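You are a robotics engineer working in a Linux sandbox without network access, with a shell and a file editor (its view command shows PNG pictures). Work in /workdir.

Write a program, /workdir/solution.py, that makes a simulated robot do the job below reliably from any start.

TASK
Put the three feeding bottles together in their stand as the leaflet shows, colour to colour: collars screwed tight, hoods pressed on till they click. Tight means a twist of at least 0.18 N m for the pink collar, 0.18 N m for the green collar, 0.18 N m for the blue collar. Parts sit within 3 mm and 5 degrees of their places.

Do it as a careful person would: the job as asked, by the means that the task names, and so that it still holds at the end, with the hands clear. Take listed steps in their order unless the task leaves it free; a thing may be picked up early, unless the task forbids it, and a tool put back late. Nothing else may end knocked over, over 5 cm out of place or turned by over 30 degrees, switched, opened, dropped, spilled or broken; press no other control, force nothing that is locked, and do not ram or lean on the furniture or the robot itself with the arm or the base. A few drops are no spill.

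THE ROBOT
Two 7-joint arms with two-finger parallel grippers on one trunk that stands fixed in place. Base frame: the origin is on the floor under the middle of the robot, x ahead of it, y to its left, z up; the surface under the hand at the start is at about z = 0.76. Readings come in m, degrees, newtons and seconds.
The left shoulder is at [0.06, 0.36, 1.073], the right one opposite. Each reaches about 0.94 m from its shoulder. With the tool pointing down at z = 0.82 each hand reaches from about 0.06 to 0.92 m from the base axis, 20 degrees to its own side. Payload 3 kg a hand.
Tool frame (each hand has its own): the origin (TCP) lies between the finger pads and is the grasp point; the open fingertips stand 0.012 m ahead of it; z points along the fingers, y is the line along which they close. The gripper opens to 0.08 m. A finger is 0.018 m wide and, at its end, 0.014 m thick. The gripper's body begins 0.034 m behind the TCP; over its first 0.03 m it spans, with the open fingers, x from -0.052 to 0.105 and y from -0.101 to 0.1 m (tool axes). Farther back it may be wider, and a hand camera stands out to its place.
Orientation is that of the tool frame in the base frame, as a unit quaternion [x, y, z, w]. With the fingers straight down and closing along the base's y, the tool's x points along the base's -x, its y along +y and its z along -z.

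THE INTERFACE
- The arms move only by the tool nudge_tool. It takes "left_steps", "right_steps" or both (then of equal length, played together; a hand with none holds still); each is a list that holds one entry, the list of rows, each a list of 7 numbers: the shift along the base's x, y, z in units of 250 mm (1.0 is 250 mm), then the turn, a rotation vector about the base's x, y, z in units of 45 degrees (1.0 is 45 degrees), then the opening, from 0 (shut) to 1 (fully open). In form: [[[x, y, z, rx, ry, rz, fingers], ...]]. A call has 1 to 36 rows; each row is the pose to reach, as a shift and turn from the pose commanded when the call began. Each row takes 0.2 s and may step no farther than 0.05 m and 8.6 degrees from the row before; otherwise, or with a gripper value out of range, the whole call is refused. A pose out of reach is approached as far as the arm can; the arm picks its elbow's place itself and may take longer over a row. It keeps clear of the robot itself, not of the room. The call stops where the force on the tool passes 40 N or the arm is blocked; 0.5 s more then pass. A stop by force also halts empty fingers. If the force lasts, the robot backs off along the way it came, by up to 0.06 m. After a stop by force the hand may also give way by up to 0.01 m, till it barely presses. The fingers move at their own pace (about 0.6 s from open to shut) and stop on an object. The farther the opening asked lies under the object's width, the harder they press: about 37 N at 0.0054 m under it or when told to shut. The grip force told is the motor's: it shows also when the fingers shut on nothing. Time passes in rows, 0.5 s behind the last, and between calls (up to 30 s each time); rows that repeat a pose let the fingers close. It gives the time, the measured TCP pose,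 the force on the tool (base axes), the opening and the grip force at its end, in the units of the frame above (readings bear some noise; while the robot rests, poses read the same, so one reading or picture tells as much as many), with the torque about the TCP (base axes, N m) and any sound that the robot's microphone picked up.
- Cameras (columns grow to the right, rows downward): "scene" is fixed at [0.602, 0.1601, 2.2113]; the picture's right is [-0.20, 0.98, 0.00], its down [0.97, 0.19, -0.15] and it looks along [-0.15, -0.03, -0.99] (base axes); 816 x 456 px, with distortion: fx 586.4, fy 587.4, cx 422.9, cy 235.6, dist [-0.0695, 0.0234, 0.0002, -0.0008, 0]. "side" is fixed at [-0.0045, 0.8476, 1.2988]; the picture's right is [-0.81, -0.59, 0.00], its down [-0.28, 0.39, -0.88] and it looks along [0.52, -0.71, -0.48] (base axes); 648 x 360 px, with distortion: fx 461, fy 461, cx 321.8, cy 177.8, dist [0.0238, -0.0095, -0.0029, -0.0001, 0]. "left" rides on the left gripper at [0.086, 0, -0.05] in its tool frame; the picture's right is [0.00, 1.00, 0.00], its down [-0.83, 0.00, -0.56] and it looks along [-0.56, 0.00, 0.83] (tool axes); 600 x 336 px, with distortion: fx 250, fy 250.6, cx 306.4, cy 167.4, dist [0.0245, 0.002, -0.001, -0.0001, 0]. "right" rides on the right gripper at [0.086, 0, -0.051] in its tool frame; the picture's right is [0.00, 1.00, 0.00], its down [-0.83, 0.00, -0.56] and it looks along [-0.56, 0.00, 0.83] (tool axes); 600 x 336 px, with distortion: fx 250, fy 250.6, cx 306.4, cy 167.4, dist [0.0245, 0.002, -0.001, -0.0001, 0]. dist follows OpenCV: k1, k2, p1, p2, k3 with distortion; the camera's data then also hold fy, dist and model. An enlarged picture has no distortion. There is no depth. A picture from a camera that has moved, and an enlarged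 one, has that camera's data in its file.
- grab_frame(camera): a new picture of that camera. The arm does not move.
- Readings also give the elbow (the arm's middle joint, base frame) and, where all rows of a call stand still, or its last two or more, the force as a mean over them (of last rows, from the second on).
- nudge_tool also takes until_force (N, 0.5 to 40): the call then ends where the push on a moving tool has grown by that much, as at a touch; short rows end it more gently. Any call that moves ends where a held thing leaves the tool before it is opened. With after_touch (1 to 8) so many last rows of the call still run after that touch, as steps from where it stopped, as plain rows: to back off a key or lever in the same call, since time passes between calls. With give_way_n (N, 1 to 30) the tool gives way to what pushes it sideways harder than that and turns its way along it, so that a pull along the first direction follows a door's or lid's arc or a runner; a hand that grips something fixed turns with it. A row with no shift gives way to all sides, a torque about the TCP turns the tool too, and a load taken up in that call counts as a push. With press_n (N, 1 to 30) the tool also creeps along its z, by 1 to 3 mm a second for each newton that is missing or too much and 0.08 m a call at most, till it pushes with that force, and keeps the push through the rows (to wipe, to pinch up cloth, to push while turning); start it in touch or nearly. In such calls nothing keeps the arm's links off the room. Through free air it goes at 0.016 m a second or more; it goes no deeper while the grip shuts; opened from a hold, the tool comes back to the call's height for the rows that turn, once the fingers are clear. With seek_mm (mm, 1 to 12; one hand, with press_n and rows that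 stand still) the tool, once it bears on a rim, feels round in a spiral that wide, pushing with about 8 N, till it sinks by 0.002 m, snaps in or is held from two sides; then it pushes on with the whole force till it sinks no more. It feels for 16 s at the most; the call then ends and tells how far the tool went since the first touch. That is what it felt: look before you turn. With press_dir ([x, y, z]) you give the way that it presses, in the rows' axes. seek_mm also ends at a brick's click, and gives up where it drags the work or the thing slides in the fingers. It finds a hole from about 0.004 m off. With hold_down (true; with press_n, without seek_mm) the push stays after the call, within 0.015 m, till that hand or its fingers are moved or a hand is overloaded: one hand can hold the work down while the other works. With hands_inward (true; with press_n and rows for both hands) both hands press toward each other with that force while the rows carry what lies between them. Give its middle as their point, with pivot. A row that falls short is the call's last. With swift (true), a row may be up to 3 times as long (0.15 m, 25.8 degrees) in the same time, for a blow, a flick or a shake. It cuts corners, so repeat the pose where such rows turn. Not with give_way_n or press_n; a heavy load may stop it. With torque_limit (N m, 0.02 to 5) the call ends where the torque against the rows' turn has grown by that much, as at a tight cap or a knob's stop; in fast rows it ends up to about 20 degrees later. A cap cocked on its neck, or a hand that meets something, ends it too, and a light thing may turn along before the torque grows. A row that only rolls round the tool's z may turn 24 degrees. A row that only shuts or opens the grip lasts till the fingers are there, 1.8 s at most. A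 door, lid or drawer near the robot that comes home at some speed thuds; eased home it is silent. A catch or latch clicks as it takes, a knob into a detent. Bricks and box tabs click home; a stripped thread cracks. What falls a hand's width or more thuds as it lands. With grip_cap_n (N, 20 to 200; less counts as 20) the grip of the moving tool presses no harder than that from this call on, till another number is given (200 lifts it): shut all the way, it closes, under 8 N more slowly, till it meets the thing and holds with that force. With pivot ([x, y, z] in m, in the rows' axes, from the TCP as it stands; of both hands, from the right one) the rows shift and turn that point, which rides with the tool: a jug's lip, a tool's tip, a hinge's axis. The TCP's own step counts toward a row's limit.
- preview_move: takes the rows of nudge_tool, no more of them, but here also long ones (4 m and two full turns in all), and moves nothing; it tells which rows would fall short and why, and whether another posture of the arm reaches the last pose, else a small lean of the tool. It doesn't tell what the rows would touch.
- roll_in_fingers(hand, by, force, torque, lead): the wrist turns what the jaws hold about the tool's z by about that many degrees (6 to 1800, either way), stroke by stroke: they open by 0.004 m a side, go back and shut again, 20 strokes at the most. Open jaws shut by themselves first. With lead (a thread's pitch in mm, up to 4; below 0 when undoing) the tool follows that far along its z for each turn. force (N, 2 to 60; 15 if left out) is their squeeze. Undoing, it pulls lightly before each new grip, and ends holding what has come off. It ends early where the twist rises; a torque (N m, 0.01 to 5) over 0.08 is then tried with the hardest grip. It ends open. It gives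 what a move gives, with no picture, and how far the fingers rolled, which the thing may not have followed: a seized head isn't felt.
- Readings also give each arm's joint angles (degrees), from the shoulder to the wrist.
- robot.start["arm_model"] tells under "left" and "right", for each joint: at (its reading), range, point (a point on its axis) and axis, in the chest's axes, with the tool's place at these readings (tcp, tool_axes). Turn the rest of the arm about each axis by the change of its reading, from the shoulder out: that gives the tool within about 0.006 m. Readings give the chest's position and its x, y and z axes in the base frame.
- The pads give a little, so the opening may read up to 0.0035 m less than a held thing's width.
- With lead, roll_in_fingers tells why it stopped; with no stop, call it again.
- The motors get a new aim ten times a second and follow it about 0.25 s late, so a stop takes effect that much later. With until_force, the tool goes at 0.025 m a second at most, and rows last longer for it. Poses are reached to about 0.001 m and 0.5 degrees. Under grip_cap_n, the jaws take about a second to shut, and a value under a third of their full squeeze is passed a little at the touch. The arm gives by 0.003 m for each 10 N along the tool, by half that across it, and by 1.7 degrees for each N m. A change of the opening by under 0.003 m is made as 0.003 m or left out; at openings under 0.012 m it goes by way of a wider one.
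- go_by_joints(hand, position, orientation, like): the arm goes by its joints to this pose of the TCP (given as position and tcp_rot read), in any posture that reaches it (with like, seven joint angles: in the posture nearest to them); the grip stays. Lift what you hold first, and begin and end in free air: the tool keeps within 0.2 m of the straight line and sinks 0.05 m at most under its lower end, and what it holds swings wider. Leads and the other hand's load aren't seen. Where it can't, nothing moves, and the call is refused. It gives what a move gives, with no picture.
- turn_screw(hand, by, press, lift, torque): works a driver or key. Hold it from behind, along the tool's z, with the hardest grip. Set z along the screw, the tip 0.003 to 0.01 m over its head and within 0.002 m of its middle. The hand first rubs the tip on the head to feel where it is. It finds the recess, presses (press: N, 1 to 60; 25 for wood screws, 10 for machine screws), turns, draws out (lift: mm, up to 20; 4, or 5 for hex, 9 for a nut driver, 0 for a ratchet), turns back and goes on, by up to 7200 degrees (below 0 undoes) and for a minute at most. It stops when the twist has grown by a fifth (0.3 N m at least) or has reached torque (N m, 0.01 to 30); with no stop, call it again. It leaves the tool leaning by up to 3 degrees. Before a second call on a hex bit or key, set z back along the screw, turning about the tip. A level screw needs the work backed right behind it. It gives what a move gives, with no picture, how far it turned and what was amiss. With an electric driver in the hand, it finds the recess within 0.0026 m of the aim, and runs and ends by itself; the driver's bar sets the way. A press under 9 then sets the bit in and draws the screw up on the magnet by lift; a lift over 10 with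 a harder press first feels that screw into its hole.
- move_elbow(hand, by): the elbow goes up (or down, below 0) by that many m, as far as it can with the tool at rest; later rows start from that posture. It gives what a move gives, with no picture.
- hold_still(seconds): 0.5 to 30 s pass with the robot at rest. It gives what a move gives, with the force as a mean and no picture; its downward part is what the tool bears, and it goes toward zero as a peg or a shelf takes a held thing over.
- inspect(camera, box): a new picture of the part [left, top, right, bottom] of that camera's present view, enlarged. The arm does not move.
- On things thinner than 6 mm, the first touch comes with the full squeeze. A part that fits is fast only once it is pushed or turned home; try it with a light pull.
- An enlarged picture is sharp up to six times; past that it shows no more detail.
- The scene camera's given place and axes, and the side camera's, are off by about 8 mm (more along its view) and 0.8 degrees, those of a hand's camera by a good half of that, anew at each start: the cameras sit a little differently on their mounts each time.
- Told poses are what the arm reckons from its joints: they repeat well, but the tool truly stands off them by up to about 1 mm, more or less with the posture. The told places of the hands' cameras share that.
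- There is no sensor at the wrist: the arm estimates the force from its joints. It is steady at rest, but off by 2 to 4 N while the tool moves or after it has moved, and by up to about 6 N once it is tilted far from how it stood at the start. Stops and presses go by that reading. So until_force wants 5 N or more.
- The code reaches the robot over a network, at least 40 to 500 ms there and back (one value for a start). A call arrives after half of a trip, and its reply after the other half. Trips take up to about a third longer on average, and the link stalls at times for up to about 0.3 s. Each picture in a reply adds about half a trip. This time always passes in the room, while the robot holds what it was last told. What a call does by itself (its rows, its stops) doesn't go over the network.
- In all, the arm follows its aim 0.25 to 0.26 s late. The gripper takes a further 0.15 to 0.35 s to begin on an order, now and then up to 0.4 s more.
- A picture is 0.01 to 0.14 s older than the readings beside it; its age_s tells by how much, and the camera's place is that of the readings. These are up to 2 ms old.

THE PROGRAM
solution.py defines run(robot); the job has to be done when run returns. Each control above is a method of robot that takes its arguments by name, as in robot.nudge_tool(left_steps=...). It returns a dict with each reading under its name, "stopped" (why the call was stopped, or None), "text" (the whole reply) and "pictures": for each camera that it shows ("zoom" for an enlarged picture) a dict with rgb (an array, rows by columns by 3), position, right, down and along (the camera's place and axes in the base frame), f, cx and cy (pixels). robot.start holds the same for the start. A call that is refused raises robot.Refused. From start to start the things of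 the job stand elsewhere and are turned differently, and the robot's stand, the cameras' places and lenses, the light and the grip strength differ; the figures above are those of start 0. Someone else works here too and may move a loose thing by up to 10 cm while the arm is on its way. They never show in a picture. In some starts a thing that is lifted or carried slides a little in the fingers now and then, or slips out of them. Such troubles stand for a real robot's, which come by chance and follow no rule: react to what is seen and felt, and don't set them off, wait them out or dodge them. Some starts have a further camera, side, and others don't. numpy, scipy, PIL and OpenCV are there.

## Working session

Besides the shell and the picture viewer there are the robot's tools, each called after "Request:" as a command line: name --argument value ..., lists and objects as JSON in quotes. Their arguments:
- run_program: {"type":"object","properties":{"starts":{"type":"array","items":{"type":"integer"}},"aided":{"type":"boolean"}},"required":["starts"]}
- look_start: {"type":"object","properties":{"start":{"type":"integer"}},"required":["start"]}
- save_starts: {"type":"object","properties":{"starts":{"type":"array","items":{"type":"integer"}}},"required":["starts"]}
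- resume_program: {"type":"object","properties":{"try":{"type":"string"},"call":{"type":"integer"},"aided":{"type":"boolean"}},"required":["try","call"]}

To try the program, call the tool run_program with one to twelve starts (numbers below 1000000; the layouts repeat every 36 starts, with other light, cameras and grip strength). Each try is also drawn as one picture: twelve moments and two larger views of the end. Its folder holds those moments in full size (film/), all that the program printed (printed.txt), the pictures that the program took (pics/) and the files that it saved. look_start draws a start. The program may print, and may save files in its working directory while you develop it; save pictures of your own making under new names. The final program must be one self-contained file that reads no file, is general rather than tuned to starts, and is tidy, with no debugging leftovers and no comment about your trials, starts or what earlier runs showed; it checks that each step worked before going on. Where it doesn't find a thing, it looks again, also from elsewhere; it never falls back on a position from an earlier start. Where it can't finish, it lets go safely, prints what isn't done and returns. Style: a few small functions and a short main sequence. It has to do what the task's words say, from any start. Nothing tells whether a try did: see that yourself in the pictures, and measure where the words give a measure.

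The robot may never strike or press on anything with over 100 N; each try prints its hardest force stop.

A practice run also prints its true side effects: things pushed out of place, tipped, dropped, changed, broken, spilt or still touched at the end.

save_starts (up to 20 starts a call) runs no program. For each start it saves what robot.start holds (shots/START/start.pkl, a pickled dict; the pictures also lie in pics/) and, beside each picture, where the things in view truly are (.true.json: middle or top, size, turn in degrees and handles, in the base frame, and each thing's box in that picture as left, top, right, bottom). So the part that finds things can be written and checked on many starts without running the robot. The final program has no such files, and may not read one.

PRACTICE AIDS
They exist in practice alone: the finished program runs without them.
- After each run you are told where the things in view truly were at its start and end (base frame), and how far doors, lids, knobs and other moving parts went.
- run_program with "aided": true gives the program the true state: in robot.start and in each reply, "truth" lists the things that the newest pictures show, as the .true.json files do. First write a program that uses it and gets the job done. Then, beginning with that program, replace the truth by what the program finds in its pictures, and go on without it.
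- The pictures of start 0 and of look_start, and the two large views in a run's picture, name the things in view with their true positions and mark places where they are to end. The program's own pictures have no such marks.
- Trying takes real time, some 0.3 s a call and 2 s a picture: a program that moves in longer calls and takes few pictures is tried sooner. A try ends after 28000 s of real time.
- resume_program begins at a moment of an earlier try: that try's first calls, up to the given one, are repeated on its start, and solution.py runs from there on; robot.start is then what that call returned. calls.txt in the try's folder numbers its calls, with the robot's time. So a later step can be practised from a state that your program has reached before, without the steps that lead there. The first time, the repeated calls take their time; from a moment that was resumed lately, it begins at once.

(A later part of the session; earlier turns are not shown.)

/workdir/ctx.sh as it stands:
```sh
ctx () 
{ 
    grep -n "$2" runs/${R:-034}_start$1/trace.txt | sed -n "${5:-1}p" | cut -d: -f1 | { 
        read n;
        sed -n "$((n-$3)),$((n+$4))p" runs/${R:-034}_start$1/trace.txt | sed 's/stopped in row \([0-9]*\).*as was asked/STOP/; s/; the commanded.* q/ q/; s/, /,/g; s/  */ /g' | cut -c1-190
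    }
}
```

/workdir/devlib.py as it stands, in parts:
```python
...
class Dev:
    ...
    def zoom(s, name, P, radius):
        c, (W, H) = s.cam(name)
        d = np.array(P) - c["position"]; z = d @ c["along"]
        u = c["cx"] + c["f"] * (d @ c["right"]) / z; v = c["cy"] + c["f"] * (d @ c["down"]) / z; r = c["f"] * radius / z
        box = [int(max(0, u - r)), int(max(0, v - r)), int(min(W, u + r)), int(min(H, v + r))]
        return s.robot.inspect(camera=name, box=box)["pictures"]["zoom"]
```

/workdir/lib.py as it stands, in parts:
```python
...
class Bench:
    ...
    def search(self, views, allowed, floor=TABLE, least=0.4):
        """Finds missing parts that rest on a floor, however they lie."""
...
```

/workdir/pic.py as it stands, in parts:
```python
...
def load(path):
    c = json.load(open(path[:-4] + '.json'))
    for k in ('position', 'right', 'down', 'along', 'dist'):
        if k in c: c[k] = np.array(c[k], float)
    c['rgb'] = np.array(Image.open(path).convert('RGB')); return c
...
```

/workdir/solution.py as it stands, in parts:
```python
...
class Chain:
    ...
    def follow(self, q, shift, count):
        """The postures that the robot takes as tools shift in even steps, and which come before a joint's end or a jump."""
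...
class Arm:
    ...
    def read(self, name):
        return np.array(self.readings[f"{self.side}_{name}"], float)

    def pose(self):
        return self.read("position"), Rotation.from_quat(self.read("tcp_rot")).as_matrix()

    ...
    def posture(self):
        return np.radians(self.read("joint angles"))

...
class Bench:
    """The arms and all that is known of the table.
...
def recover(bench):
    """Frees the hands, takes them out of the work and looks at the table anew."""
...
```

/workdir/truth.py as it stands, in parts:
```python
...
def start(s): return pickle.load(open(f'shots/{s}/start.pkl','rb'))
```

View /workdir/runs/036_start1017/film.png

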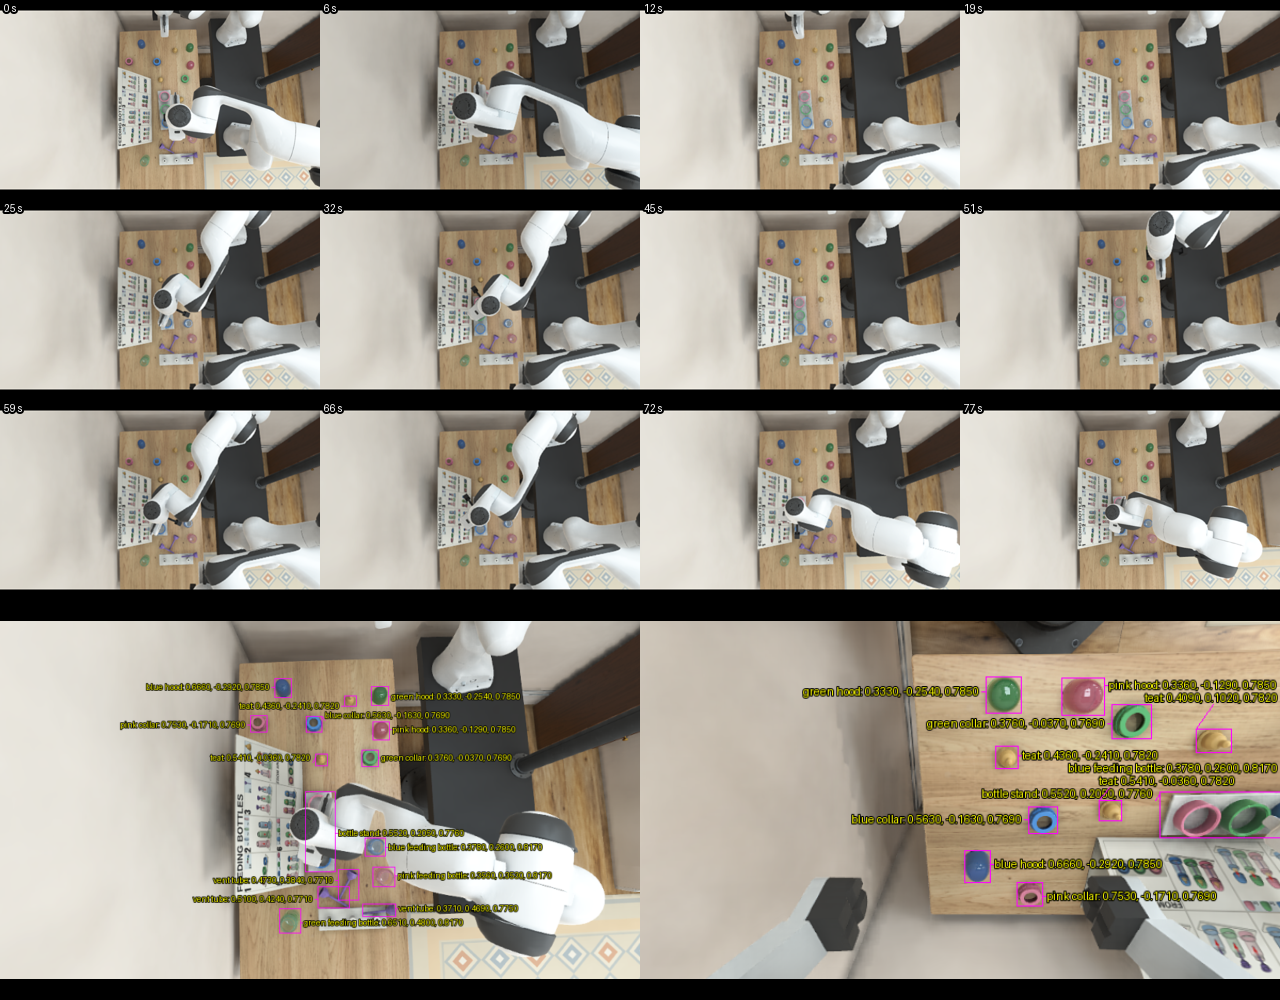

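```bash
cd /workdir && cp runs/036_start1017/solution.py solution.py && cat >> solution.py <<'E'
import faulthandler, resource
def dev_run(robot):
    f = open("fault.txt", "w"); faulthandler.enable(f)
    print([resource.getrlimit(r) for r in (resource.RLIMIT_AS, resource.RLIMIT_CPU, resource.RLIMIT_DATA, resource.RLIMIT_STACK)])
    b = Bench(robot)
    for k in range(3):
        try: recover(b); break
        except Trouble as t: print(t); b.troubles[None] += 1
    print("maxrss MB", resource.getrusage(resource.RUSAGE_SELF).ru_maxrss / 1000)
E
. ./ctx.sh; export R=036; ctx 1012 "DROP teat" 3 60 | grep -v "swing\|overview\|park\|rise\|slide" | cut -c1-170
```

```text
 319 621.9 fit note_top flange moved [-0.9,0.8,0.0] turned 0.0 match 1.00 [0.4644,0.0407,0.8855]
 319 621.9 fit check_load squeezed teat moved [0.0,-0.1,1.2] turned 0.0 match 0.61 [0.0,-0.0001,0.0233]
 320 624.6 r order [0.465,0.0401,0.9441] F [0.0,0.0,-0.6] Tz 0.04 w 0.0224 q [45,13,-1,122,0,45,14]
 320 624.6 DROP teat [0.4649,0.0399,0.9443] lean 0
 320 624.6 !! DROP teat
 320 624.6 == recover
 321 626.1 r order [0.4649,0.0397,0.9842] F [-0.8,-0.1,0.7] Tz -0.04 w 0.0224 q [45,9,0,120,0,50,14]
 322 628.1 r order [0.4643,0.0402,1.0846] F [-1.2,-0.3,-1.2] Tz -0.07 w 0.0224 q [44,3,0,113,0,64,15]
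 323 630.5 r order [0.3795,-0.3103,1.1701] F [0.1,0.8,0.2] Tz 0.0 w 0.0224 q [8,-36,0,137,2,90,8]
 324 633.0 l order [0.5198,0.2001,1.1696] F [0.9,-0.8,-0.3] Tz 0.02 w 0.0541 q [18,-7,0,111,3,86,18]
 326 635.8 l order [0.3693,0.5002,1.17] F [0.2,-1.4,0.6] Tz 0.02 w 0.0541 q [-22,-34,0,135,-4,88,-22]
 328 639.0 r order [0.5195,-0.1997,1.17] F [0.2,0.0,0.1] Tz -0.07 w 0.0224 q [16,-7,2,111,3,86,17]
 330 642.2 r order [0.3606,-0.0204,1.1702] F [-0.8,-0.4,0.0] Tz 0.0 w 0.0224 q [44,-15,1,119,8,83,44]
 332 645.1 r order [0.3805,-0.3106,1.1699] F [-0.2,1.4,-0.4] Tz -0.08 w 0.0224 q [8,-36,0,137,2,89,8]
 333 645.1 fit seen_top flange moved [-1.2,2.3,0.0] turned 0.0 match 0.08 [0.4632,0.0415,0.8855]
 333 645.1 fit seen_top flange moved [-14.5,5.2,0.0] turned 0.0 match 0.08 [0.4602,0.0444,0.8878]
 333 645.1 fit seen_top flange moved [-7.5,-5.5,0.0] turned 0.0 match 0.08 [0.4621,0.0426,0.8878]
 333 645.1 fit seen_top flange moved [4.3,-5.7,0.0] turned 0.0 match 0.08 [0.4635,0.0425,0.8878]
 333 645.1 fit seen_top flange moved [9.8,4.9,0.0] turned 0.0 match 0.08 [0.4638,0.0441,0.8878]
 333 645.1 fit seen_top flange moved [0.0,0.0,0.0] turned 0.0 match 0.00 [0.4592,0.0302,0.8878]
 333 645.1 fit seen_top flange moved [0.0,0.0,0.0] turned 0.0 match 0.00 [0.4696,0.0302,0.8878]
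 333 645.1 fit seen_top flange moved [0.0,0.0,0.0] turned 0.0 match 0.00 [0.4852,0.0392,0.889]
 333 645.1 fit seen_top flange moved [-9.9,2.3,0.0] turned 0.0 match 0.01 [0.4726,0.0519,0.889]
 333 645.1 fit seen_top flange moved [-4.0,-4.5,0.0] turned 0.0 match 0.02 [0.4708,0.0528,0.889]
 333 645.1 fit seen_top flange moved [-0.6,-18.2,0.0] turned 0.1 match 0.04 [0.4638,0.0418,0.889]
 333 645.1 fit seen_top flange moved [1.3,0.3,-0.0] turned 0.0 match 0.01 [0.4553,0.0576,0.889]
 333 645.1 fit seen_top flange moved [0.1,-0.6,-0.0] turned 0.0 match 0.01 [0.4464,0.049,0.889]
 333 645.1 fit seen_top flange moved [19.8,4.1,-0.0] turned 0.0 match 0.05 [0.4633,0.0433,0.889]
 333 645.1 fit seen_top flange moved [0.0,0.0,0.0] turned 0.0 match 0.00 [0.4463,0.0288,0.889]
 333 645.1 fit seen_top flange moved [0.0,0.0,0.0] turned 0.0 match 0.00 [0.454,0.0211,0.889]
 333 645.1 fit seen_top flange moved [0.0,0.0,0.0] turned 0.0 match 0.00 [0.4644,0.0183,0.889]
 333 645.1 fit seen_top flange moved [0.0,0.0,0.0] turned 0.0 match 0.00 [0.4748,0.0211,0.889]
 333 645.1 fit seen_top flange moved [0.0,0.0,0.0] turned 0.0 match 0.00 [0.4824,0.0288,0.889]
 333 645.1 fit seen_top flange moved [0.0,0.0,0.0] turned 0.0 match 0.00 [0.4958,0.0392,0.8891]
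 333 645.1 fit seen_top flange moved [0.0,0.0,0.0] turned 0.0 match 0.00 [0.4939,0.0499,0.8891]
 333 645.1 fit seen_top flange moved [-11.9,1.3,0.0] turned 0.1 match 0.01 [0.4766,0.0607,0.8891]
 333 645.1 fit seen_top flange moved [-2.9,-2.2,0.0] turned 0.0 match 0.01 [0.4772,0.0642,0.8891]
 333 645.1 fit seen_top flange moved [-0.3,-3.3,0.0] turned 0.0 match 0.01 [0.4695,0.0668,0.8891]
 333 645.1 fit seen_top flange moved [1.3,-2.0,0.0] turned 0.1 match 0.01 [0.4603,0.0681,0.8891]
 333 645.1 fit seen_top flange moved [4.9,0.9,0.0] turned 0.0 match 0.01 [0.4535,0.0673,0.8891]
 333 645.1 fit seen_top flange moved [1.6,0.4,0.0] turned 0.0 match 0.01 [0.4419,0.0598,0.8891]
 333 645.1 fit seen_top flange moved [-1.3,-0.6,0.0] turned 0.0 match 0.01 [0.4335,0.0494,0.8891]
 333 645.1 fit seen_top flange moved [0.0,0.0,0.0] turned 0.0 match 0.00 [0.4329,0.0392,0.8891]
 333 645.1 fit seen_top flange moved [0.0,0.0,0.0] turned 0.0 match 0.00 [0.4348,0.0284,0.8891]
 333 645.1 fit seen_top flange moved [0.0,0.0,0.0] turned 0.0 match 0.00 [0.4403,0.019,0.8891]
 333 645.1 fit seen_top flange moved [0.0,0.0,0.0] turned 0.0 match 0.00 [0.4487,0.012,0.8891]
 333 645.1 fit seen_top flange moved [0.0,0.0,0.0] turned 0.0 match 0.00 [0.4589,0.0082,0.8891]
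 333 645.1 fit seen_top flange moved [0.0,0.0,0.0] turned 0.0 match 0.00 [0.4698,0.0082,0.8891]
 333 645.1 fit seen_top flange moved [0.0,0.0,0.0] turned 0.0 match 0.00 [0.4801,0.012,0.8891]
 333 645.1 fit seen_top flange moved [0.0,0.0,0.0] turned 0.0 match 0.00 [0.4885,0.019,0.8891]
 333 645.1 fit seen_top flange moved [0.0,0.0,0.0] turned 0.0 match 0.00 [0.4939,0.0284,0.8891]
 333 645.1 fit seen_top flange moved [0.0,0.0,0.0] turned 0.0 match 0.00 [0.5064,0.0392,0.8881]
 333 645.1 fit seen_top flange moved [0.0,0.0,0.0] turned 0.0 match 0.00 [0.5049,0.0501,0.8881]
 333 645.1 fit seen_top flange moved [0.0,0.0,0.0] turned 0.0 match 0.00 [0.5007,0.0602,0.8881]
 333 645.1 fit seen_top flange moved [0.0,0.0,0.0] turned 0.0 match 0.00 [0.4941,0.0689,0.8881]
 333 645.1 fit seen_top flange moved [0.0,0.0,0.0] turned 0.0 match 0.00 [0.4854,0.0756,0.8881]
 333 645.1 fit seen_top flange moved [0.1,1.4,0.0] turned 0.0 match 0.01 [0.4754,0.0812,0.8881]
 333 645.1 fit seen_top flange moved [-7.7,4.6,-0.0] turned 0.0 match 0.03 [0.4567,0.0858,0.8881]
 333 645.1 fit seen_top flange moved [-10.0,2.8,0.0] turned 0.2 match 0.04 [0.4435,0.0826,0.8881]
```

Request:
run_program --starts '[1017]'

```text
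start 1017: the program ran to its end; ended at 47 s after 25 calls; force stops 0; side effects: none; picture: runs/037_start1017/film.png
truly, at the start (base frame, m): bottle stand middle [0.512, 0.167, 0.776], turned 94.0 degrees; pink feeding bottle middle [0.356, 0.353, 0.817], turned -47.0 degrees; vent tube middle [0.371, 0.469, 0.775], turned -84.0 degrees; teat middle [0.541, -0.036, 0.782], turned -114.0 degrees; green feeding bottle middle [0.651, 0.48, 0.817], turned 26.0 degrees; vent tube middle [0.473, 0.384, 0.771], turned -29.0 degrees; teat middle [0.436, -0.241, 0.782], turned -146.0 degrees; blue feeding bottle middle [0.378, 0.26, 0.817], turned 15.0 degrees; vent tube middle [0.51, 0.424, 0.771], turned -128.0 degrees; teat middle [0.409, 0.102, 0.782], turned 59.0 degrees; pink collar middle [0.753, -0.171, 0.769], turned 100.0 degrees; pink hood middle [0.336, -0.129, 0.785], turned -158.0 degrees; green collar middle [0.376, -0.037, 0.769], turned 28.0 degrees; green hood middle [0.333, -0.254, 0.785], turned 51.0 degrees; blue collar middle [0.563, -0.163, 0.769], turned 7.0 degrees; blue hood middle [0.666, -0.292, 0.785], turned 29.0 degrees
truly, at the end (base frame, m): bottle stand middle [0.512, 0.167, 0.776], turned 94.0 degrees; pink feeding bottle middle [0.356, 0.353, 0.817], turned -47.0 degrees; vent tube middle [0.371, 0.469, 0.775], turned -84.0 degrees; teat middle [0.541, -0.036, 0.782], turned -114.0 degrees; green feeding bottle middle [0.651, 0.48, 0.817], turned 26.0 degrees; vent tube middle [0.473, 0.384, 0.771], turned -29.0 degrees; teat middle [0.436, -0.241, 0.782], turned -146.0 degrees; blue feeding bottle middle [0.378, 0.26, 0.817], turned 15.0 degrees; vent tube middle [0.51, 0.424, 0.771], turned -128.0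 degrees; teat middle [0.409, 0.102, 0.782], turned 59.0 degrees; pink collar middle [0.753, -0.171, 0.769], turned 100.0 degrees; pink hood middle [0.336, -0.129, 0.785], turned -158.0 degrees; green collar middle [0.376, -0.037, 0.769], turned 28.0 degrees; green hood middle [0.333, -0.254, 0.785], turned 51.0 degrees; blue collar middle [0.563, -0.163, 0.769], turned 7.0 degrees; blue hood middle [0.666, -0.292, 0.785], turned 29.0 degrees
[(-1, -1), (-1, -1), (-1, -1), (8388608, -1)]
maxrss MB 358.388
real 86 sim 46.4
```

```bash
cd /workdir && cat pic.py | head -20; cat > t40.py <<'E'
import sys, glob, os, time, faulthandler, importlib.util, pic, truth, numpy as np
faulthandler.enable(); faulthandler.dump_traceback_later(200)
run=sys.argv[1]; src=open(f'runs/{run}/solution.py').read().split('import pickle, time, traceback')[0]
import types; lib=types.ModuleType('old'); sys.modules['old']=lib; exec(compile(src,'old','exec'),lib.__dict__); from old import *
pics=sorted(glob.glob(f'runs/{run}/pics/*zoom.png'))
class Robot:
    class Refused(Exception): pass
    def __init__(s): s.start=truth.start(int(run.split('start')[1])%36); s.k=0
    def go_by_joints(s,hand,position,orientation,like):
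        print('go',hand,np.round(position,3)); return {hand+'_position':position,hand+'_tcp_rot':orientation,hand+'_joint angles':like,'stopped':None,'text':''}
    def nudge_tool(s,**k):
        a=B.arms['right_steps' in k]; r=np.array(k[a.side+'_steps'][0][-1]); q=a.chain.follow(a.posture()[None],r[:3]*.25,9)[0][-1,0]
        return {a.side+'_position':a.pose()[0]+r[:3]*.25,a.side+'_joint angles':np.degrees(q),'stopped':None,'text':''}
    def inspect(s,camera,box):
        c=pic.load(pics[s.k]); s.k+=1; print('look',s.k,camera,box,c['rgb'].shape,np.round(c['position'],3),round(time.time()-t0,1)); return {'pictures':{'zoom':c}}
t0=time.time(); B=Bench(Robot())
for k in range(2):
    try: recover(B)
    except Trouble as t: print(t); B.troubles[None]+=1
E
timeout 300 python3 t40.py 036_start1017 2>&1 | tail -32
```

```text
import json, numpy as np, cv2
from PIL import Image
def load(path):
    c = json.load(open(path[:-4] + '.json'))
    for k in ('position', 'right', 'down', 'along', 'dist'):
        if k in c: c[k] = np.array(c[k], float)
    c['rgb'] = np.array(Image.open(path).convert('RGB')); return c
def proj(c, P):
    d = np.asarray(P, float) - c['position']; z = d @ c['along']; x = d @ c['right'] / z; y = d @ c['down'] / z
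    if 'dist' in c:
        k1, k2, p1, p2, k3 = c['dist']; r = x*x + y*y; g = 1 + k1*r + k2*r*r
        x, y = x*g + 2*p1*x*y + p2*(r + 2*x*x), y*g + p1*(r + 2*y*y) + 2*p2*x*y
    return np.stack([c['cx'] + c['f']*x, c['cy'] + c.get('fy', c['f'])*y], -1)
def ray(c, uv):
    K = np.array([[c['f'], 0, c['cx']], [0, c.get('fy', c['f']), c['cy']], [0, 0, 1]])
    x, y = cv2.undistortPoints(np.array([[uv]], float), K, c.get('dist', np.zeros(5)))[0, 0]
    return x*c['right'] + y*c['down'] + c['along']
def onz(c, uv, z):
    r = ray(c, uv); return c['position'] + r*(z - c['position'][2])/r[2]
def tri(views):
Traceback (most recent call last):
  File "/workdir/t40.py", line 16, in <module>
    t0=time.time(); B=Bench(Robot())
                            ~~~~~^^
  File "/workdir/t40.py", line 8, in __init__
    def __init__(s): s.start=truth.start(int(run.split('start')[1])%36); s.k=0
                                             ^^^^^^^^^
AttributeError: 'function' object has no attribute 'split'
```

```bash
cd /workdir && sed -i "s/int(run.split('start')\[1\])/int(sys.argv[1].split('start')[1])/; s/runs\/{run}\/pics/runs\/{sys.argv[1]}\/pics/" t40.py; timeout 300 python3 t40.py 036_start1017 2>&1 | tail -32
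```

```text
go left [0.37 0.5  1.17]
look 10 left [0, 0, 600, 336] (332, 600, 3) [0.293 0.501 1.234] 4.8
go right [ 0.52 -0.2   1.17]
look 11 right [0, 0, 600, 336] (332, 600, 3) [ 0.444 -0.199  1.234] 5.0
go right [ 0.36 -0.02  1.17]
look 12 right [0, 0, 600, 336] (332, 600, 3) [ 0.284 -0.02   1.233] 5.1
go right [ 0.38 -0.31  1.17]
look 13 right [0, 0, 600, 336] (332, 600, 3) [ 0.305 -0.309  1.234] 5.2
go right [0.528 0.216 0.98 ]
look 14 right [182, 48, 441, 228] (332, 600, 3) [0.458 0.25  1.041] 6.6
go right [0.533 0.192 0.86 ]
look 15 right [101, 20, 451, 336] (332, 600, 3) [0.483 0.132 0.921] 6.8
go right [0.557 0.19  0.98 ]
look 16 right [212, 10, 416, 250] (332, 600, 3) [0.602 0.126 1.041] 7.0
go right [ 0.38 -0.31  1.17]
go left [0.554 0.225 0.98 ]
look 17 left [239, 0, 362, 259] (332, 600, 3) [0.557 0.304 1.041] 7.4
go left [0.534 0.211 0.86 ]
look 18 left [110, 89, 528, 307] (332, 600, 3) [0.459 0.235 0.922] 7.6
go left [0.542 0.189 0.98 ]
Traceback (most recent call last):
  File "/workdir/t40.py", line 18, in <module>
    try: recover(B)
         ~~~~~~~^^^
  File "old", line 1633, in recover
  File "old", line 999, in survey
  File "old", line 926, in calibrate
  File "old", line 604, in look
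  File "/workdir/t40.py", line 15, in inspect
    c=pic.load(pics[s.k]); s.k+=1; print('look',s.k,camera,box,c['rgb'].shape,np.round(c['position'],3),round(time.time()-t0,1)); return {'pictures':{'zoom':c}}
               ~~~~^^^^^
IndexError: list index out of range
```

```bash
cd /workdir && . ./ctx.sh; export R=036; f(){ grep -v " order \| rise \| slide\|seen_top.*match 0.[0-2]\|overview\|  *[lr] travel"; }; echo 1015; ctx 1015 "DROP blue hood" 1 420 | f | cut -c1-150 | head -50; echo 1019;  ctx 1019 "does not sit right" 22 420 | grep -v "seen_top.*match 0.[0-2]\|overview" | cut -c1-150 | head -75
```

```text
1015
 773 1283.9 DROP blue hood [0.5226,0.1166,0.9852] lean 0
 773 1283.9 !! DROP blue hood
 773 1283.9 == recover
 786 1303.4 fit seen_top blue bottle moved [0.4,1.1,-0.0] turned 0.0 match 0.30 [0.5236,0.1175,0.827]
 786 1303.4 fit seen_top blue bottle moved [-4.5,1.0,0.0] turned 0.1 match 0.33 [0.5229,0.1174,0.8296]
 786 1303.4 fit seen_top blue bottle moved [-2.4,-3.3,0.0] turned 0.3 match 0.31 [0.5229,0.1168,0.8296]
 786 1303.4 fit seen_top blue bottle moved [3.3,-2.5,0.0] turned 0.1 match 0.33 [0.5243,0.1175,0.8296]
 786 1303.4 fit seen_top blue bottle moved [2.1,1.5,0.0] turned 0.3 match 0.36 [0.5231,0.1142,0.8296]
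 786 1303.4 fit seen_top blue bottle moved [-12.4,0.3,0.0] turned 0.5 match 0.35 [0.5194,0.1167,0.8318]
 786 1303.4 fit seen_top blue bottle moved [-9.0,-4.1,0.0] turned 0.5 match 0.32 [0.5216,0.1167,0.8318]
 786 1303.4 fit seen_top blue bottle moved [0.6,-9.9,0.0] turned 0.9 match 0.36 [0.5238,0.1152,0.8318]
 786 1303.4 fit seen_top blue bottle moved [5.9,-8.4,0.0] turned 0.0 match 0.40 [0.5247,0.1155,0.8318]
 786 1303.4 fit seen_top blue bottle moved [10.8,-4.2,0.0] turned 0.3 match 0.41 [0.5264,0.1166,0.8318]
 786 1303.4 fit seen_top blue bottle moved [10.4,8.1,0.0] turned 0.9 match 0.38 [0.526,0.1201,0.8318]
 786 1303.4 fit seen_top blue bottle moved [6.0,10.0,0.0] turned 0.5 match 0.38 [0.5249,0.1189,0.8318]
 786 1303.4 fit seen_top blue bottle moved [0.3,9.6,0.0] turned 0.7 match 0.34 [0.5235,0.1173,0.8318]
 786 1303.4 fit seen_top blue bottle moved [0.3,-5.9,0.0] turned 0.9 match 0.30 [0.5258,0.1237,0.8334]
 786 1303.4 fit seen_top blue bottle moved [3.7,16.3,-0.0] turned 0.7 match 0.38 [0.5245,0.1195,0.8334]
 786 1303.4 fit seen_top nipple moved [0.3,-0.3,0.0] turned 0.0 match 1.00 [0.5218,0.2021,0.9096]
 786 1303.4 fit seen_top nipple moved [-0.1,-0.8,0.0] turned 0.0 match 0.94 [0.5198,0.2876,0.9096]
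 786 1303.4 fit revised blue collar moved [-0.4,1.1,0.7] turned 3.4 match 0.45 [0.5672,0.2698,0.7704]
 786 1303.4 fit revised blue collar moved [0.0,-3.1,-0.5] turned 4.6 match 0.36 [0.5658,0.2644,0.7692]
 786 1303.4 fit revised pink hood moved [-2.8,1.8,0.9] turned 2.2 match 0.99 [0.6358,-0.3326,0.7857]
 786 1303.4 fit revised blue hood moved [-0.3,1.1,0.4] turned 5.1 match 0.52 [0.5628,0.2509,0.7852]
 786 1303.4 fit revised blue hood moved [3.0,-2.7,-0.0] turned 9.6 match 0.50 [0.5593,0.2344,0.7847]
 795 1325.6 fit revised green hood moved [0.1,-1.0,0.2] turned 1.3 match 1.00 [0.5969,-0.2052,0.785]
 795 1325.6 fit revised green hood moved [1.4,-3.3,0.2] turned 1.3 match 1.00 [0.5969,-0.2052,0.785]
 795 1325.6 fit note_perched flange moved [0.0,0.0,0.0] turned 0.0 match 0.00 [0.5232,0.1164,0.8905]
1019
 794 1447.1 r order [0.2976,0.0079,0.8543] F [0.3,-1.0,0.4] Tz 0.03 w 0.0524 q [44,6,13,150,-3,24,10]
 795 1448.8 r order [0.3441,0.0583,0.8539] F [-1.9,-2.0,1.7] Tz 0.05 w 0.0524 q [44,15,11,137,-6,29,11]
 796 1450.5 r order [0.3444,0.0586,0.9303] F [-1.1,-0.7,0.2] Tz -0.07 w 0.0524 q [42,5,13,136,-1,39,8]
 797 1452.0 r order [0.383,0.1002,0.93] F [-1.8,-1.0,2.0] Tz -0.14 w 0.0524 q [42,13,13,124,-4,43,9]
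 798 1453.6 r order [0.3827,0.1004,0.986] F [-0.8,-0.7,0.3] Tz -0.16 w 0.0524 q [42,8,13,122,-2,50,8]
 799 1455.2 r order [0.4364,0.1592,0.9855] F [-0.5,-1.8,1.5] Tz 0.04 w 0.0524 q [53,21,2,103,-1,56,-20]
 800 1455.2 look 151 right confirm
 801 1455.2 look 152 right line_up
 801 1455.2 fit note_top nipple moved [-0.5,-1.2,0.0] turned 0.0 match 0.89 [0.4365,0.1583,0.9096]
 801 1455.2 fit check_load green hood moved [0.0,2.0,1.8] turned 0.0 match 0.69 [0.0,0.002,0.0266]
 802 1457.1 r order [0.4391,0.1579,0.9592] F [-0.8,-0.8,1.8] Tz -0.05 w 0.0524 q [52,22,2,105,-1,52,-21]
 802 1457.1 == lower right
 803 1460.3 r order [0.4386,0.1583,0.9103] F [0.2,-0.5,1.6] Tz 0.08 w 0.0524 STOP; the q [52,27,2,106,-1,47,-20]
 803 1460.3 == snap right green ring
 804 1463.2 r order {'press_n': 24,'torque_limit': 2} [0.4394,0.1603,0.9087] F [-2.1,-4.6,24.1] Tz 0.08 0.02 w 0.0521 heard: snap q [52,27,2,106,-1,46
 805 1464.3 r order [0.4393,0.1592,0.91] F [-0.3,-0.4,-1.1] Tz 0.04 w 0.0521 q [52,27,2,106,-1,47,-20]
 806 1465.8 r order [0.4393,0.1592,0.9108] F [-0.2,-0.7,-0.9] Tz 0.01 w 0.0701 q [52,27,2,106,-1,47,-20]
 807 1467.4 r order [0.439,0.1593,0.9909] F [-0.9,-0.9,-0.7] Tz -0.02 w 0.0701 q [51,20,3,103,-1,56,-20]
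 807 1467.4 == verify right green
 808 1468.8 r order [0.4371,0.16,1.014] F [-1.0,-0.8,-1.1] Tz -0.04 w 0.0701 q [51,19,3,101,-1,60,-20]
 809 1468.8 look 153 right verify
 809 1468.8 fit verify green hood moved [11.8,-1.9,0.0] turned 0.0 match 0.11 [0.4489,0.1576,0.9098]
 809 1468.8 !! the green hood does not sit right over the green ring
 809 1468.8 == recover
 810 1471.6 r order [0.3799,-0.3104,1.1699] F [0.4,-0.5,0.9] Tz -0.03 w 0.0701 q [8,-36,0,137,2,89,8]
 811 1474.5 l order [0.5195,0.2007,1.17] F [0.5,0.6,0.8] Tz 0.16 w 0.0663 q [17,-8,0,111,3,86,17]
 813 1477.1 l order [0.3692,0.5011,1.1702] F [-0.1,-0.5,-0.4] Tz 0.01 w 0.0663 q [-22,-34,0,135,-4,88,-22]
 815 1479.3 r order [0.52,-0.1997,1.1697] F [-0.3,-1.0,0.3] Tz -0.04 w 0.0701 q [17,-7,1,111,3,86,17]
 817 1481.6 r order [0.3602,-0.02,1.1704] F [0.4,-0.6,-0.4] Tz 0.06 w 0.0701 q [45,-15,0,119,7,83,44]
 819 1484.0 r order [0.3803,-0.3109,1.1698] F [1.2,1.0,0.0] Tz 0.07 w 0.0701 q [8,-36,0,136,1,90,8]
 820 1484.0 fit seen_top nipple moved [0.3,1.4,0.0] turned 0.0 match 0.97 [0.4409,0.0752,0.9096]
 820 1484.0 fit seen_top blue hood moved [-0.2,-2.4,0.0] turned 0.0 match 0.81 [0.4336,0.2433,0.9098]
 820 1484.0 fit revised green bottle moved [3.7,-1.2,-7.8] turned 1.3 match 0.38 [0.5345,0.1061,0.8092]
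 820 1484.0 fit revised teat moved [-0.5,1.1,0.5] turned 4.6 match 0.39 [0.4275,0.7155,0.7826]
 820 1484.0 fit revised pink hood moved [-0.2,0.8,0.2] turned 0.6 match 0.98 [0.3043,-0.1758,0.785]
 820 1484.0 fit revised pink hood moved [0.3,-1.3,0.2] turned 0.6 match 0.98 [0.3043,-0.1758,0.785]
 821 1496.5 l order [0.33,0.2505,1.1702] F [-0.1,0.2,-0.4] Tz 0.18 w 0.0663 q [19,-43,1,141,4,91,19]
 823 1499.0 l order [0.6004,0.4502,1.1698] F [-1.1,0.7,0.6] Tz 0.18 w 0.0663 q [-5,4,-4,98,-1,88,-9]
 825 1501.3 l order [0.37,0.5002,1.1696] F [-1.0,-0.9,0.0] Tz -0.02 w 0.0663 q [-22,-34,0,135,-4,88,-21]
 826 1503.7 r order [0.6203,-0.2199,1.1702] F [-0.7,-1.4,0.9] Tz -0.03 w 0.0701 q [10,10,4,90,2,90,14]
 828 1506.6 r order [0.4808,-0.0012,1.1997] F [-0.9,-0.8,1.2] Tz 0.0 w 0.0701 q [24,4,15,94,5,91,38]
 829 1508.9 r order [0.5998,-0.0001,1.1706] F [0.3,-1.3,0.1] Tz -0.11 w 0.0701 q [31,24,1,69,5,95,32]
 830 1508.9 fit revised pink hood moved [-0.3,-1.2,-0.1] turned 0.8 match 0.99 [0.3049,-0.1758,0.7847]
 830 1508.9 fit revised pink hood moved [0.1,10.0,-0.1] turned 0.9 match 0.99 [0.3049,-0.1758,0.7847]
 830 1508.9 fit seen_top nipple moved [0.3,1.1,0.0] turned 0.0 match 0.97 [0.4409,0.0749,0.9096]
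```

```bash
cd /workdir && cat t20.py; R=036 python3 t20.py 3 1019:151 1019:152 1019:153 1019:154 1019:156 1019:157
```

```text
# looks with the bench's things overlaid: t20.py cols RUN:idx ...
from t16 import *
def show(run,i,W=600,H=400):
    v,=views_of(run,[i]); b=bench_at(run,i); e=v.e
    k=min(W/v.im.shape[1],H/v.im.shape[0]); im=cv2.resize(v.im,None,fx=k,fy=k,interpolation=cv2.INTER_CUBIC)
    T=[(t,(255,0,0)) for t in b.things()]+[(Thing(**e['state']['loads'][e['side']=='right']).placed(*e['pose']),(0,255,0))]*bool(e['load']) if e['load'] else [(t,(255,0,0)) for t in b.things()]
    for t,col in T:
        for u in (v.project(v.outline(t)[0])+.5)*k-.5:
            if 0<=u[0]<im.shape[1]-1 and 0<=u[1]<im.shape[0]-1: im[int(round(u[1])),int(round(u[0]))]=col
    out=np.zeros((H,W,3),np.uint8); out[:im.shape[0],:im.shape[1]]=im[:H,:W]
    cv2.putText(out,f'{run[-3:]}:{i} {e["who"]} c{e["call"]}',(5,15),0,.55,(255,255,255),2)
    return out
def runname(a,base=os.environ.get('R','029')): return f'{base}_start'+a if 'start' not in a else a
if __name__=='__main__':
    sheet([show(runname(a.split(':')[0]),int(a.split(':')[1])) for a in sys.argv[2:]],int(sys.argv[1]))
```

View /workdir/v/a.png

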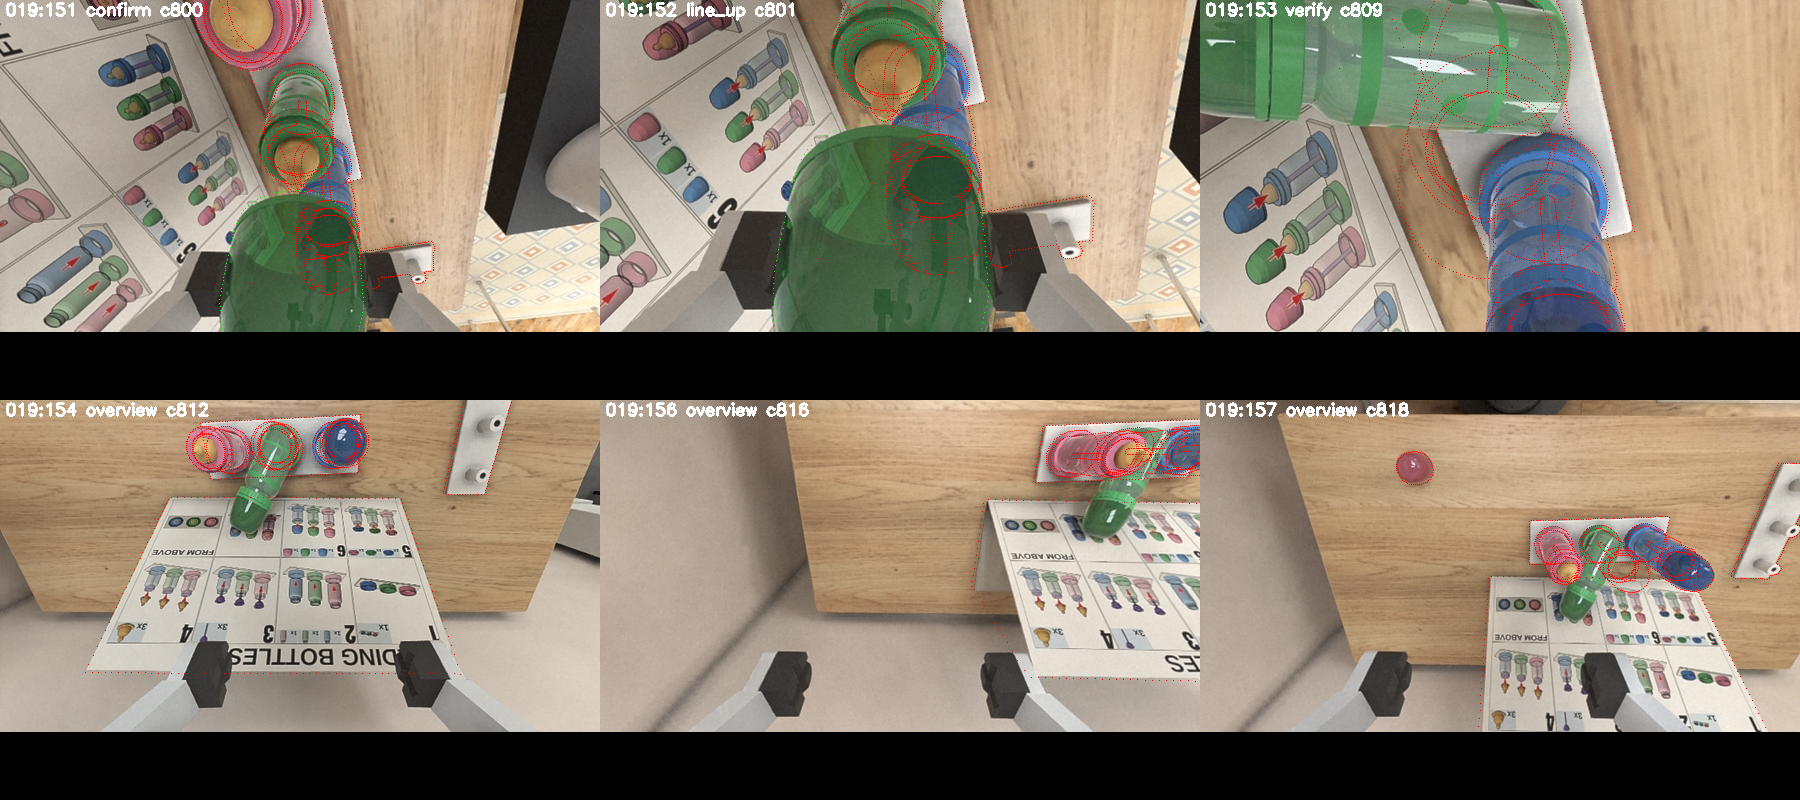

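```bash
cd /workdir && cat > t41.py <<'E'
import glob,re,numpy as np
for f in sorted(glob.glob('runs/03[46]_start*/trace.txt')):
    L=open(f).read().split('\n')
    for i,l in enumerate(L):
        if '== snap' in l:
            rows=[]
            for m in L[i-1:i+9]:
                g=re.search(r'(\[[^\]]*\]) F (\[[^\]]*\]).* w (\S+)',m)
                if g: rows.append((np.array(eval(g[1])),np.array(eval(g[2])),float(g[3])))
                if '== verify' in m: break
            v=next((m for m in L[i:i+25] if 'fit verify' in m),'')
            p0=rows[0][0]
            print(f[5:8],f.split('start')[1].split('/')[0],l.split()[-2][:2],' '.join('%s%s'%(((p-p0)*1000).round(1).tolist(),F.round().astype(int).tolist()) for p,F,w in rows[1:-1]).replace(', ',','),re.sub(r'.*moved (\[.*?\]).*match (\S+).*',r'\1 \2',v).replace(', ',','))
E
python3 t41.py | cut -c1-170
```

```text
034 60 gr [1.0,1.9,-1.5][0,-4,24] [-0.8,0.3,0.7][2,0,1] [-0.6,0.4,1.4][3,0,2] [0.6,-0.4,0.0] 0.53
034 60 pi [1.3,2.5,-2.4][-1,-5,23] [0.1,1.2,-1.2][1,0,1] [0.1,1.2,-0.8][0,0,2] [1.3,-1.1,0.0] 0.57
034 61 bl [-1.2,-1.8,-1.6][-2,-2,23] [-2.8,-4.1,2.4][1,-1,1] [-2.8,-4.1,2.5][1,-1,2] [1.5,1.8,0.0] 0.58
034 61 gr [1.1,0.9,-1.5][0,-5,25] [-0.5,-1.1,1.9][0,-1,1] [-0.4,-0.8,3.0][-1,-2,2] [1.7,-0.0,0.0] 0.54
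034 61 pi [1.4,1.6,-1.3][-2,-5,24] [-0.2,-0.4,1.5][-1,-1,2] [-0.1,-0.4,1.7][-1,-1,2] [0.4,-1.3,0.0] 0.62
034 62 bl [0.4,0.6,-1.9][-3,-1,24] [-2.0,-1.3,-2.0][1,2,-2] [-1.5,-2.2,-1.8][2,0,-1] [1.2,1.2,0.0] 0.60
034 63 bl [-0.7,-1.7,-5.9][-3,-1,22] [-2.1,-3.3,-6.0][-1,1,0] [-1.3,-4.6,-5.8][0,-1,0] [1.0,2.1,0.0] 0.62
034 63 gr [1.5,0.8,-2.5][-6,-3,24] [0.6,-0.9,-2.6][-2,0,1] [0.6,-0.9,-2.7][-2,0,0] [1.0,3.7,0.0] 0.50
034 63 pi [2.4,2.9,-1.2][-4,-4,24] [1.5,2.2,-1.1][0,-1,4] [1.2,1.1,-4.0][0,-2,0] [1.0,0.8,0.0] 0.63
034 64 bl [1.9,2.7,-1.9][-5,-4,25] [0.8,2.5,-1.6][-1,2,-1] [-0.2,2.4,-1.9][-1,1,-2] [-2.5,-2.1,0.0] 0.55
034 64 gr [0.7,2.5,-1.8][-3,-4,23] [-0.9,1.6,-1.5][1,0,0] [-1.1,1.2,-2.7][-1,-2,-3] [-2.2,-0.5,0.0] 0.57
034 64 pi [1.2,1.3,-1.8][-5,-6,25] [-0.6,0.9,-0.1][0,0,-3] [-0.6,1.0,0.1][0,0,-2] [-2.3,0.7,0.0] 0.54
034 65 gr [1.3,2.2,-1.2][-2,-3,24] [-0.6,0.6,0.5][0,1,-2] [-0.4,0.8,1.4][0,0,-1] [-0.3,-0.3,0.0] 0.59
034 65 pi [1.5,2.5,-1.2][-2,-5,24] [0.2,1.1,-0.7][0,0,-1] [0.4,0.9,0.2][0,0,-1] [-0.1,-1.1,0.0] 0.53
034 66 bl [-0.8,-1.4,-4.6][-1,-1,2] [-0.7,-1.4,-4.6][-1,-1,0] [1.9,3.5,0.0] 0.56
034 66 gr [0.7,0.2,-2.3][-2,-3,23] [-0.9,-2.1,0.9][-1,-2,1] [-0.8,-2.1,1.1][-1,-2,2] [1.2,1.5,0.0] 0.56
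034 66 pi [1.0,1.3,-3.6][-4,-4,24] [0.2,-1.2,0.1][0,-1,-1] [0.3,-1.2,0.2][0,-2,-1] [1.0,-0.1,0.0] 0.57
034 67 bl [2.1,0.6,-2.1][-2,-4,23] [0.8,-1.3,0.4][2,-1,-1] [0.9,-1.3,0.4][2,-2,0] [-0.4,0.7,0.0] 0.57
034 67 gr [2.0,3.1,-1.4][-2,-5,24] [-0.3,2.0,-0.1][2,-2,1] [-0.1,1.9,1.3][2,-1,1] [-0.5,0.8,0.0] 0.55
034 67 pi [0.2,1.4,-1.4][0,-4,24] [-1.5,0.1,1.4][1,-2,2] [-1.0,0.4,1.7][1,-2,4] [-0.6,-1.1,0.0] 0.62
034 68 bl [0.8,-0.9,-3.2][-3,-1,23] [-1.1,-3.2,-1.4][1,2,-3] [-1.1,-3.2,-1.3][0,1,-2] [1.0,2.6,0.0] 0.57
034 68 gr [1.5,3.5,-2.9][-2,-4,23] [-0.5,2.0,-3.1][1,0,-2] [-0.6,2.0,-3.2][1,0,-2] [0.7,1.2,0.0] 0.49
034 68 pi [0.9,1.8,-2.1][-2,-4,23] [-0.1,-0.1,-2.3][1,0,2] [-1.0,-0.6,-4.2][1,-1,-1] [1.3,0.6,0.0] 0.59
034 69 bl [-0.4,-0.6,-2.1][0,0,23] [-1.8,-2.8,2.5][1,2,1] [-2.0,-2.8,2.8][1,0,1] [1.1,0.9,0.0] 0.65
034 69 gr [1.6,1.8,-1.2][-3,-4,24] [0.5,0.6,1.5][0,-1,1] [0.4,0.5,1.9][0,-1,2] [0.6,0.3,0.0] 0.53
034 69 pi [0.5,2.8,-1.9][-1,-3,21] [-1.1,2.1,-1.8][2,1,4] [-1.1,2.1,-1.8][2,1,3] [-0.5,-0.2,0.0] 0.53
034 70 bl [0.8,0.4,-1.4][-3,-1,24] [-0.2,-1.5,0.2][-1,2,-1] [0.2,-1.6,1.4][0,0,-1] [0.3,1.7,0.0] 0.59
034 70 gr [1.6,1.8,-1.3][-4,-4,24] [0.9,0.3,1.7][-2,1,-2] [0.8,0.3,1.8][-2,1,-2] [-0.9,1.9,0.0] 0.55
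034 70 pi [0.8,2.9,-0.7][-3,-4,25] [-0.5,0.9,-0.1][-1,2,0] [-0.5,0.9,0.1][-1,1,0] [0.6,-0.3,0.0] 0.57
034 71 bl [0.2,0.2,-3.9][-1,-1,22] [-1.8,-1.3,-0.8][1,3,-4] [-1.8,-1.3,-0.6][1,3,-3] [1.3,0.8,0.0] 0.62
034 71 gr [0.2,1.9,-3.1][-3,-3,25] [-1.9,0.3,-0.3][0,2,-4] [-1.7,0.2,0.7][1,1,-4] [2.0,0.1,0.0] 0.59
034 71 pi [1.0,0.8,-2.0][-4,-3,22] [-0.4,-0.3,-0.5][1,1,-3] [-0.4,-0.2,-0.4][1,1,-2] [0.9,-0.2,0.0] 0.54
036 1008 bl [-0.1,-0.5,-5.4][-2,-1,23] [-1.7,-2.2,-4.8][1,1,-1] [-1.6,-2.1,-4.4][0,1,0] [-0.7,1.9,0.0] 0.52
036 1008 gr [2.0,3.6,-1.5][-2,-3,24] [0.5,2.0,-1.5][1,1,1] [0.4,2.0,-1.5][0,1,0] [-0.5,0.7,0.0] 0.55
036 1008 pi [0.4,1.2,-1.3][0,-6,24] [-1.1,1.2,-0.9][1,0,0] [-1.8,0.9,-0.3][1,0,0] [-1.6,-1.6,0.0] 0.60
036 1009 bl [1.2,0.2,-2.3][-4,1,25] [0.0,-2.0,-1.2][0,2,-1] [0.1,-2.0,-1.0][0,1,0] [-0.3,0.1,0.0] 0.55
036 1009 gr [-0.8,-0.7,0.1][1,1,3] [-1.1,-1.6,-1.0][-1,0,-2] [0.4,-0.3,0.0] 0.61
036 1010 bl [0.9,1.1,-1.6][-3,0,24] [-0.4,-0.4,-1.4][2,3,1] [-1.0,-0.8,-1.2][1,0,-1] [1.1,1.0,0.0] 0.45
036 1010 gr [-3.4,0.9,-3.8][-4,2,24] [-3.3,0.8,-4.7][-3,2,26] [-3.0,0.3,-6.4][-3,2,29] [-3.6,-0.5,-9.2][-1,3,30] [-5.9,-3.0,-7.6][-1,4,4] [-6.2,-2.1,-7.7][0,2,-1] [1.8,0.
036 1010 pi [1.6,2.2,-0.8][-2,-2,24] [0.3,0.5,-1.2][1,2,3] [0.3,0.5,-3.1][0,1,-1] [1.5,1.3,0.0] 0.53
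036 1011 bl [1.5,2.4,-1.1][-5,-3,24] [0.3,1.4,-0.9][-2,2,0] [1.2,0.9,0.8][-1,1,0] [0.5,0.6,0.0] 0.46
036 1011 gr [2.7,2.5,-0.9][-4,-2,23] [1.4,0.7,-0.9][1,1,0] [1.4,0.8,-0.9][1,1,-1] [-1.0,0.5,0.0] 0.51
036 1012 bl [0.2,0.7,-2.1][-3,-3,24] [-2.1,2.2,1.7][1,-5,-1] [-2.0,2.0,2.4][0,-2,-2] [1.0,-0.4,0.0] 0.58
036 1012 gr [0.4,0.9,-2.6][-2,1,23] [-0.2,0.4,-2.3][2,2,-1] [-1.5,0.1,-1.9][1,1,0] [-0.2,-1.4,0.0] 0.59
036 1013 gr [1.1,1.2,-1.7][-6,-3,25] [0.8,0.0,0.3][-2,2,0] [0.8,0.1,0.4][-2,1,1] [1.2,0.4,0.0] 0.55
036 1013 pi [2.2,2.5,-1.3][-5,-4,23] [1.2,0.7,-1.1][-2,0,2] [0.8,0.4,-2.0][-3,0,2] [-0.6,-1.7,0.0] 0.63
036 1014 bl [-0.2,-0.1,-1.0][-3,-1,23] [-2.0,-2.0,-0.8][0,0,1] [-1.8,-2.4,-1.0][1,-2,2] [1.8,0.5,0.0] 0.53
036 1014 gr [1.4,0.4,-1.9][-3,-2,24] [0.2,-1.4,-1.9][1,0,5] [0.1,-2.0,-3.4][3,-2,1] [2.1,-0.3,0.0] 0.46
036 1014 pi [2.5,2.3,-0.5][-3,-4,24] [2.5,1.9,-0.4][1,1,5] [2.2,0.4,-3.5][0,1,1] [-7.2,-4.4,0.0] 0.57
036 1016 gr [2.0,1.5,-1.3][-3,-3,24] [0.2,0.9,-1.1][1,1,3] [0.0,0.1,-3.5][1,1,0] [2.7,0.4,0.0] 0.56
036 1016 pi [1.5,1.5,-1.1][-2,-3,24] [0.9,1.6,-1.1][0,0,4] [0.9,1.5,-1.1][1,0,-1] [2.0,0.9,0.0] 0.59
036 1018 bl [-0.2,0.7,-2.2][-4,-2,25] [-1.8,0.0,1.1][0,1,-2] [-1.7,0.0,1.1][0,1,-1] [2.0,0.9,0.0] 0.60
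036 1018 gr [2.1,0.6,-2.3][-4,1,24] [1.5,-1.5,-1.4][0,4,-1] [1.4,-1.4,-0.2][-1,2,-1] [0.3,-1.6,0.0] 0.63
036 1019 bl [1.1,-0.2,-4.1][-3,-2,22] [1.2,-2.3,-3.9][-1,1,2] [1.2,-2.3,-4.0][-1,0,1] [0.7,-0.1,0.0] 0.63
036 1019 gr [0.8,2.0,-1.6][-2,-5,24] [0.7,0.9,-0.3][0,0,-1] [0.7,0.9,0.5][0,-1,-1] [11.8,-1.9,0.0] 0.11
```

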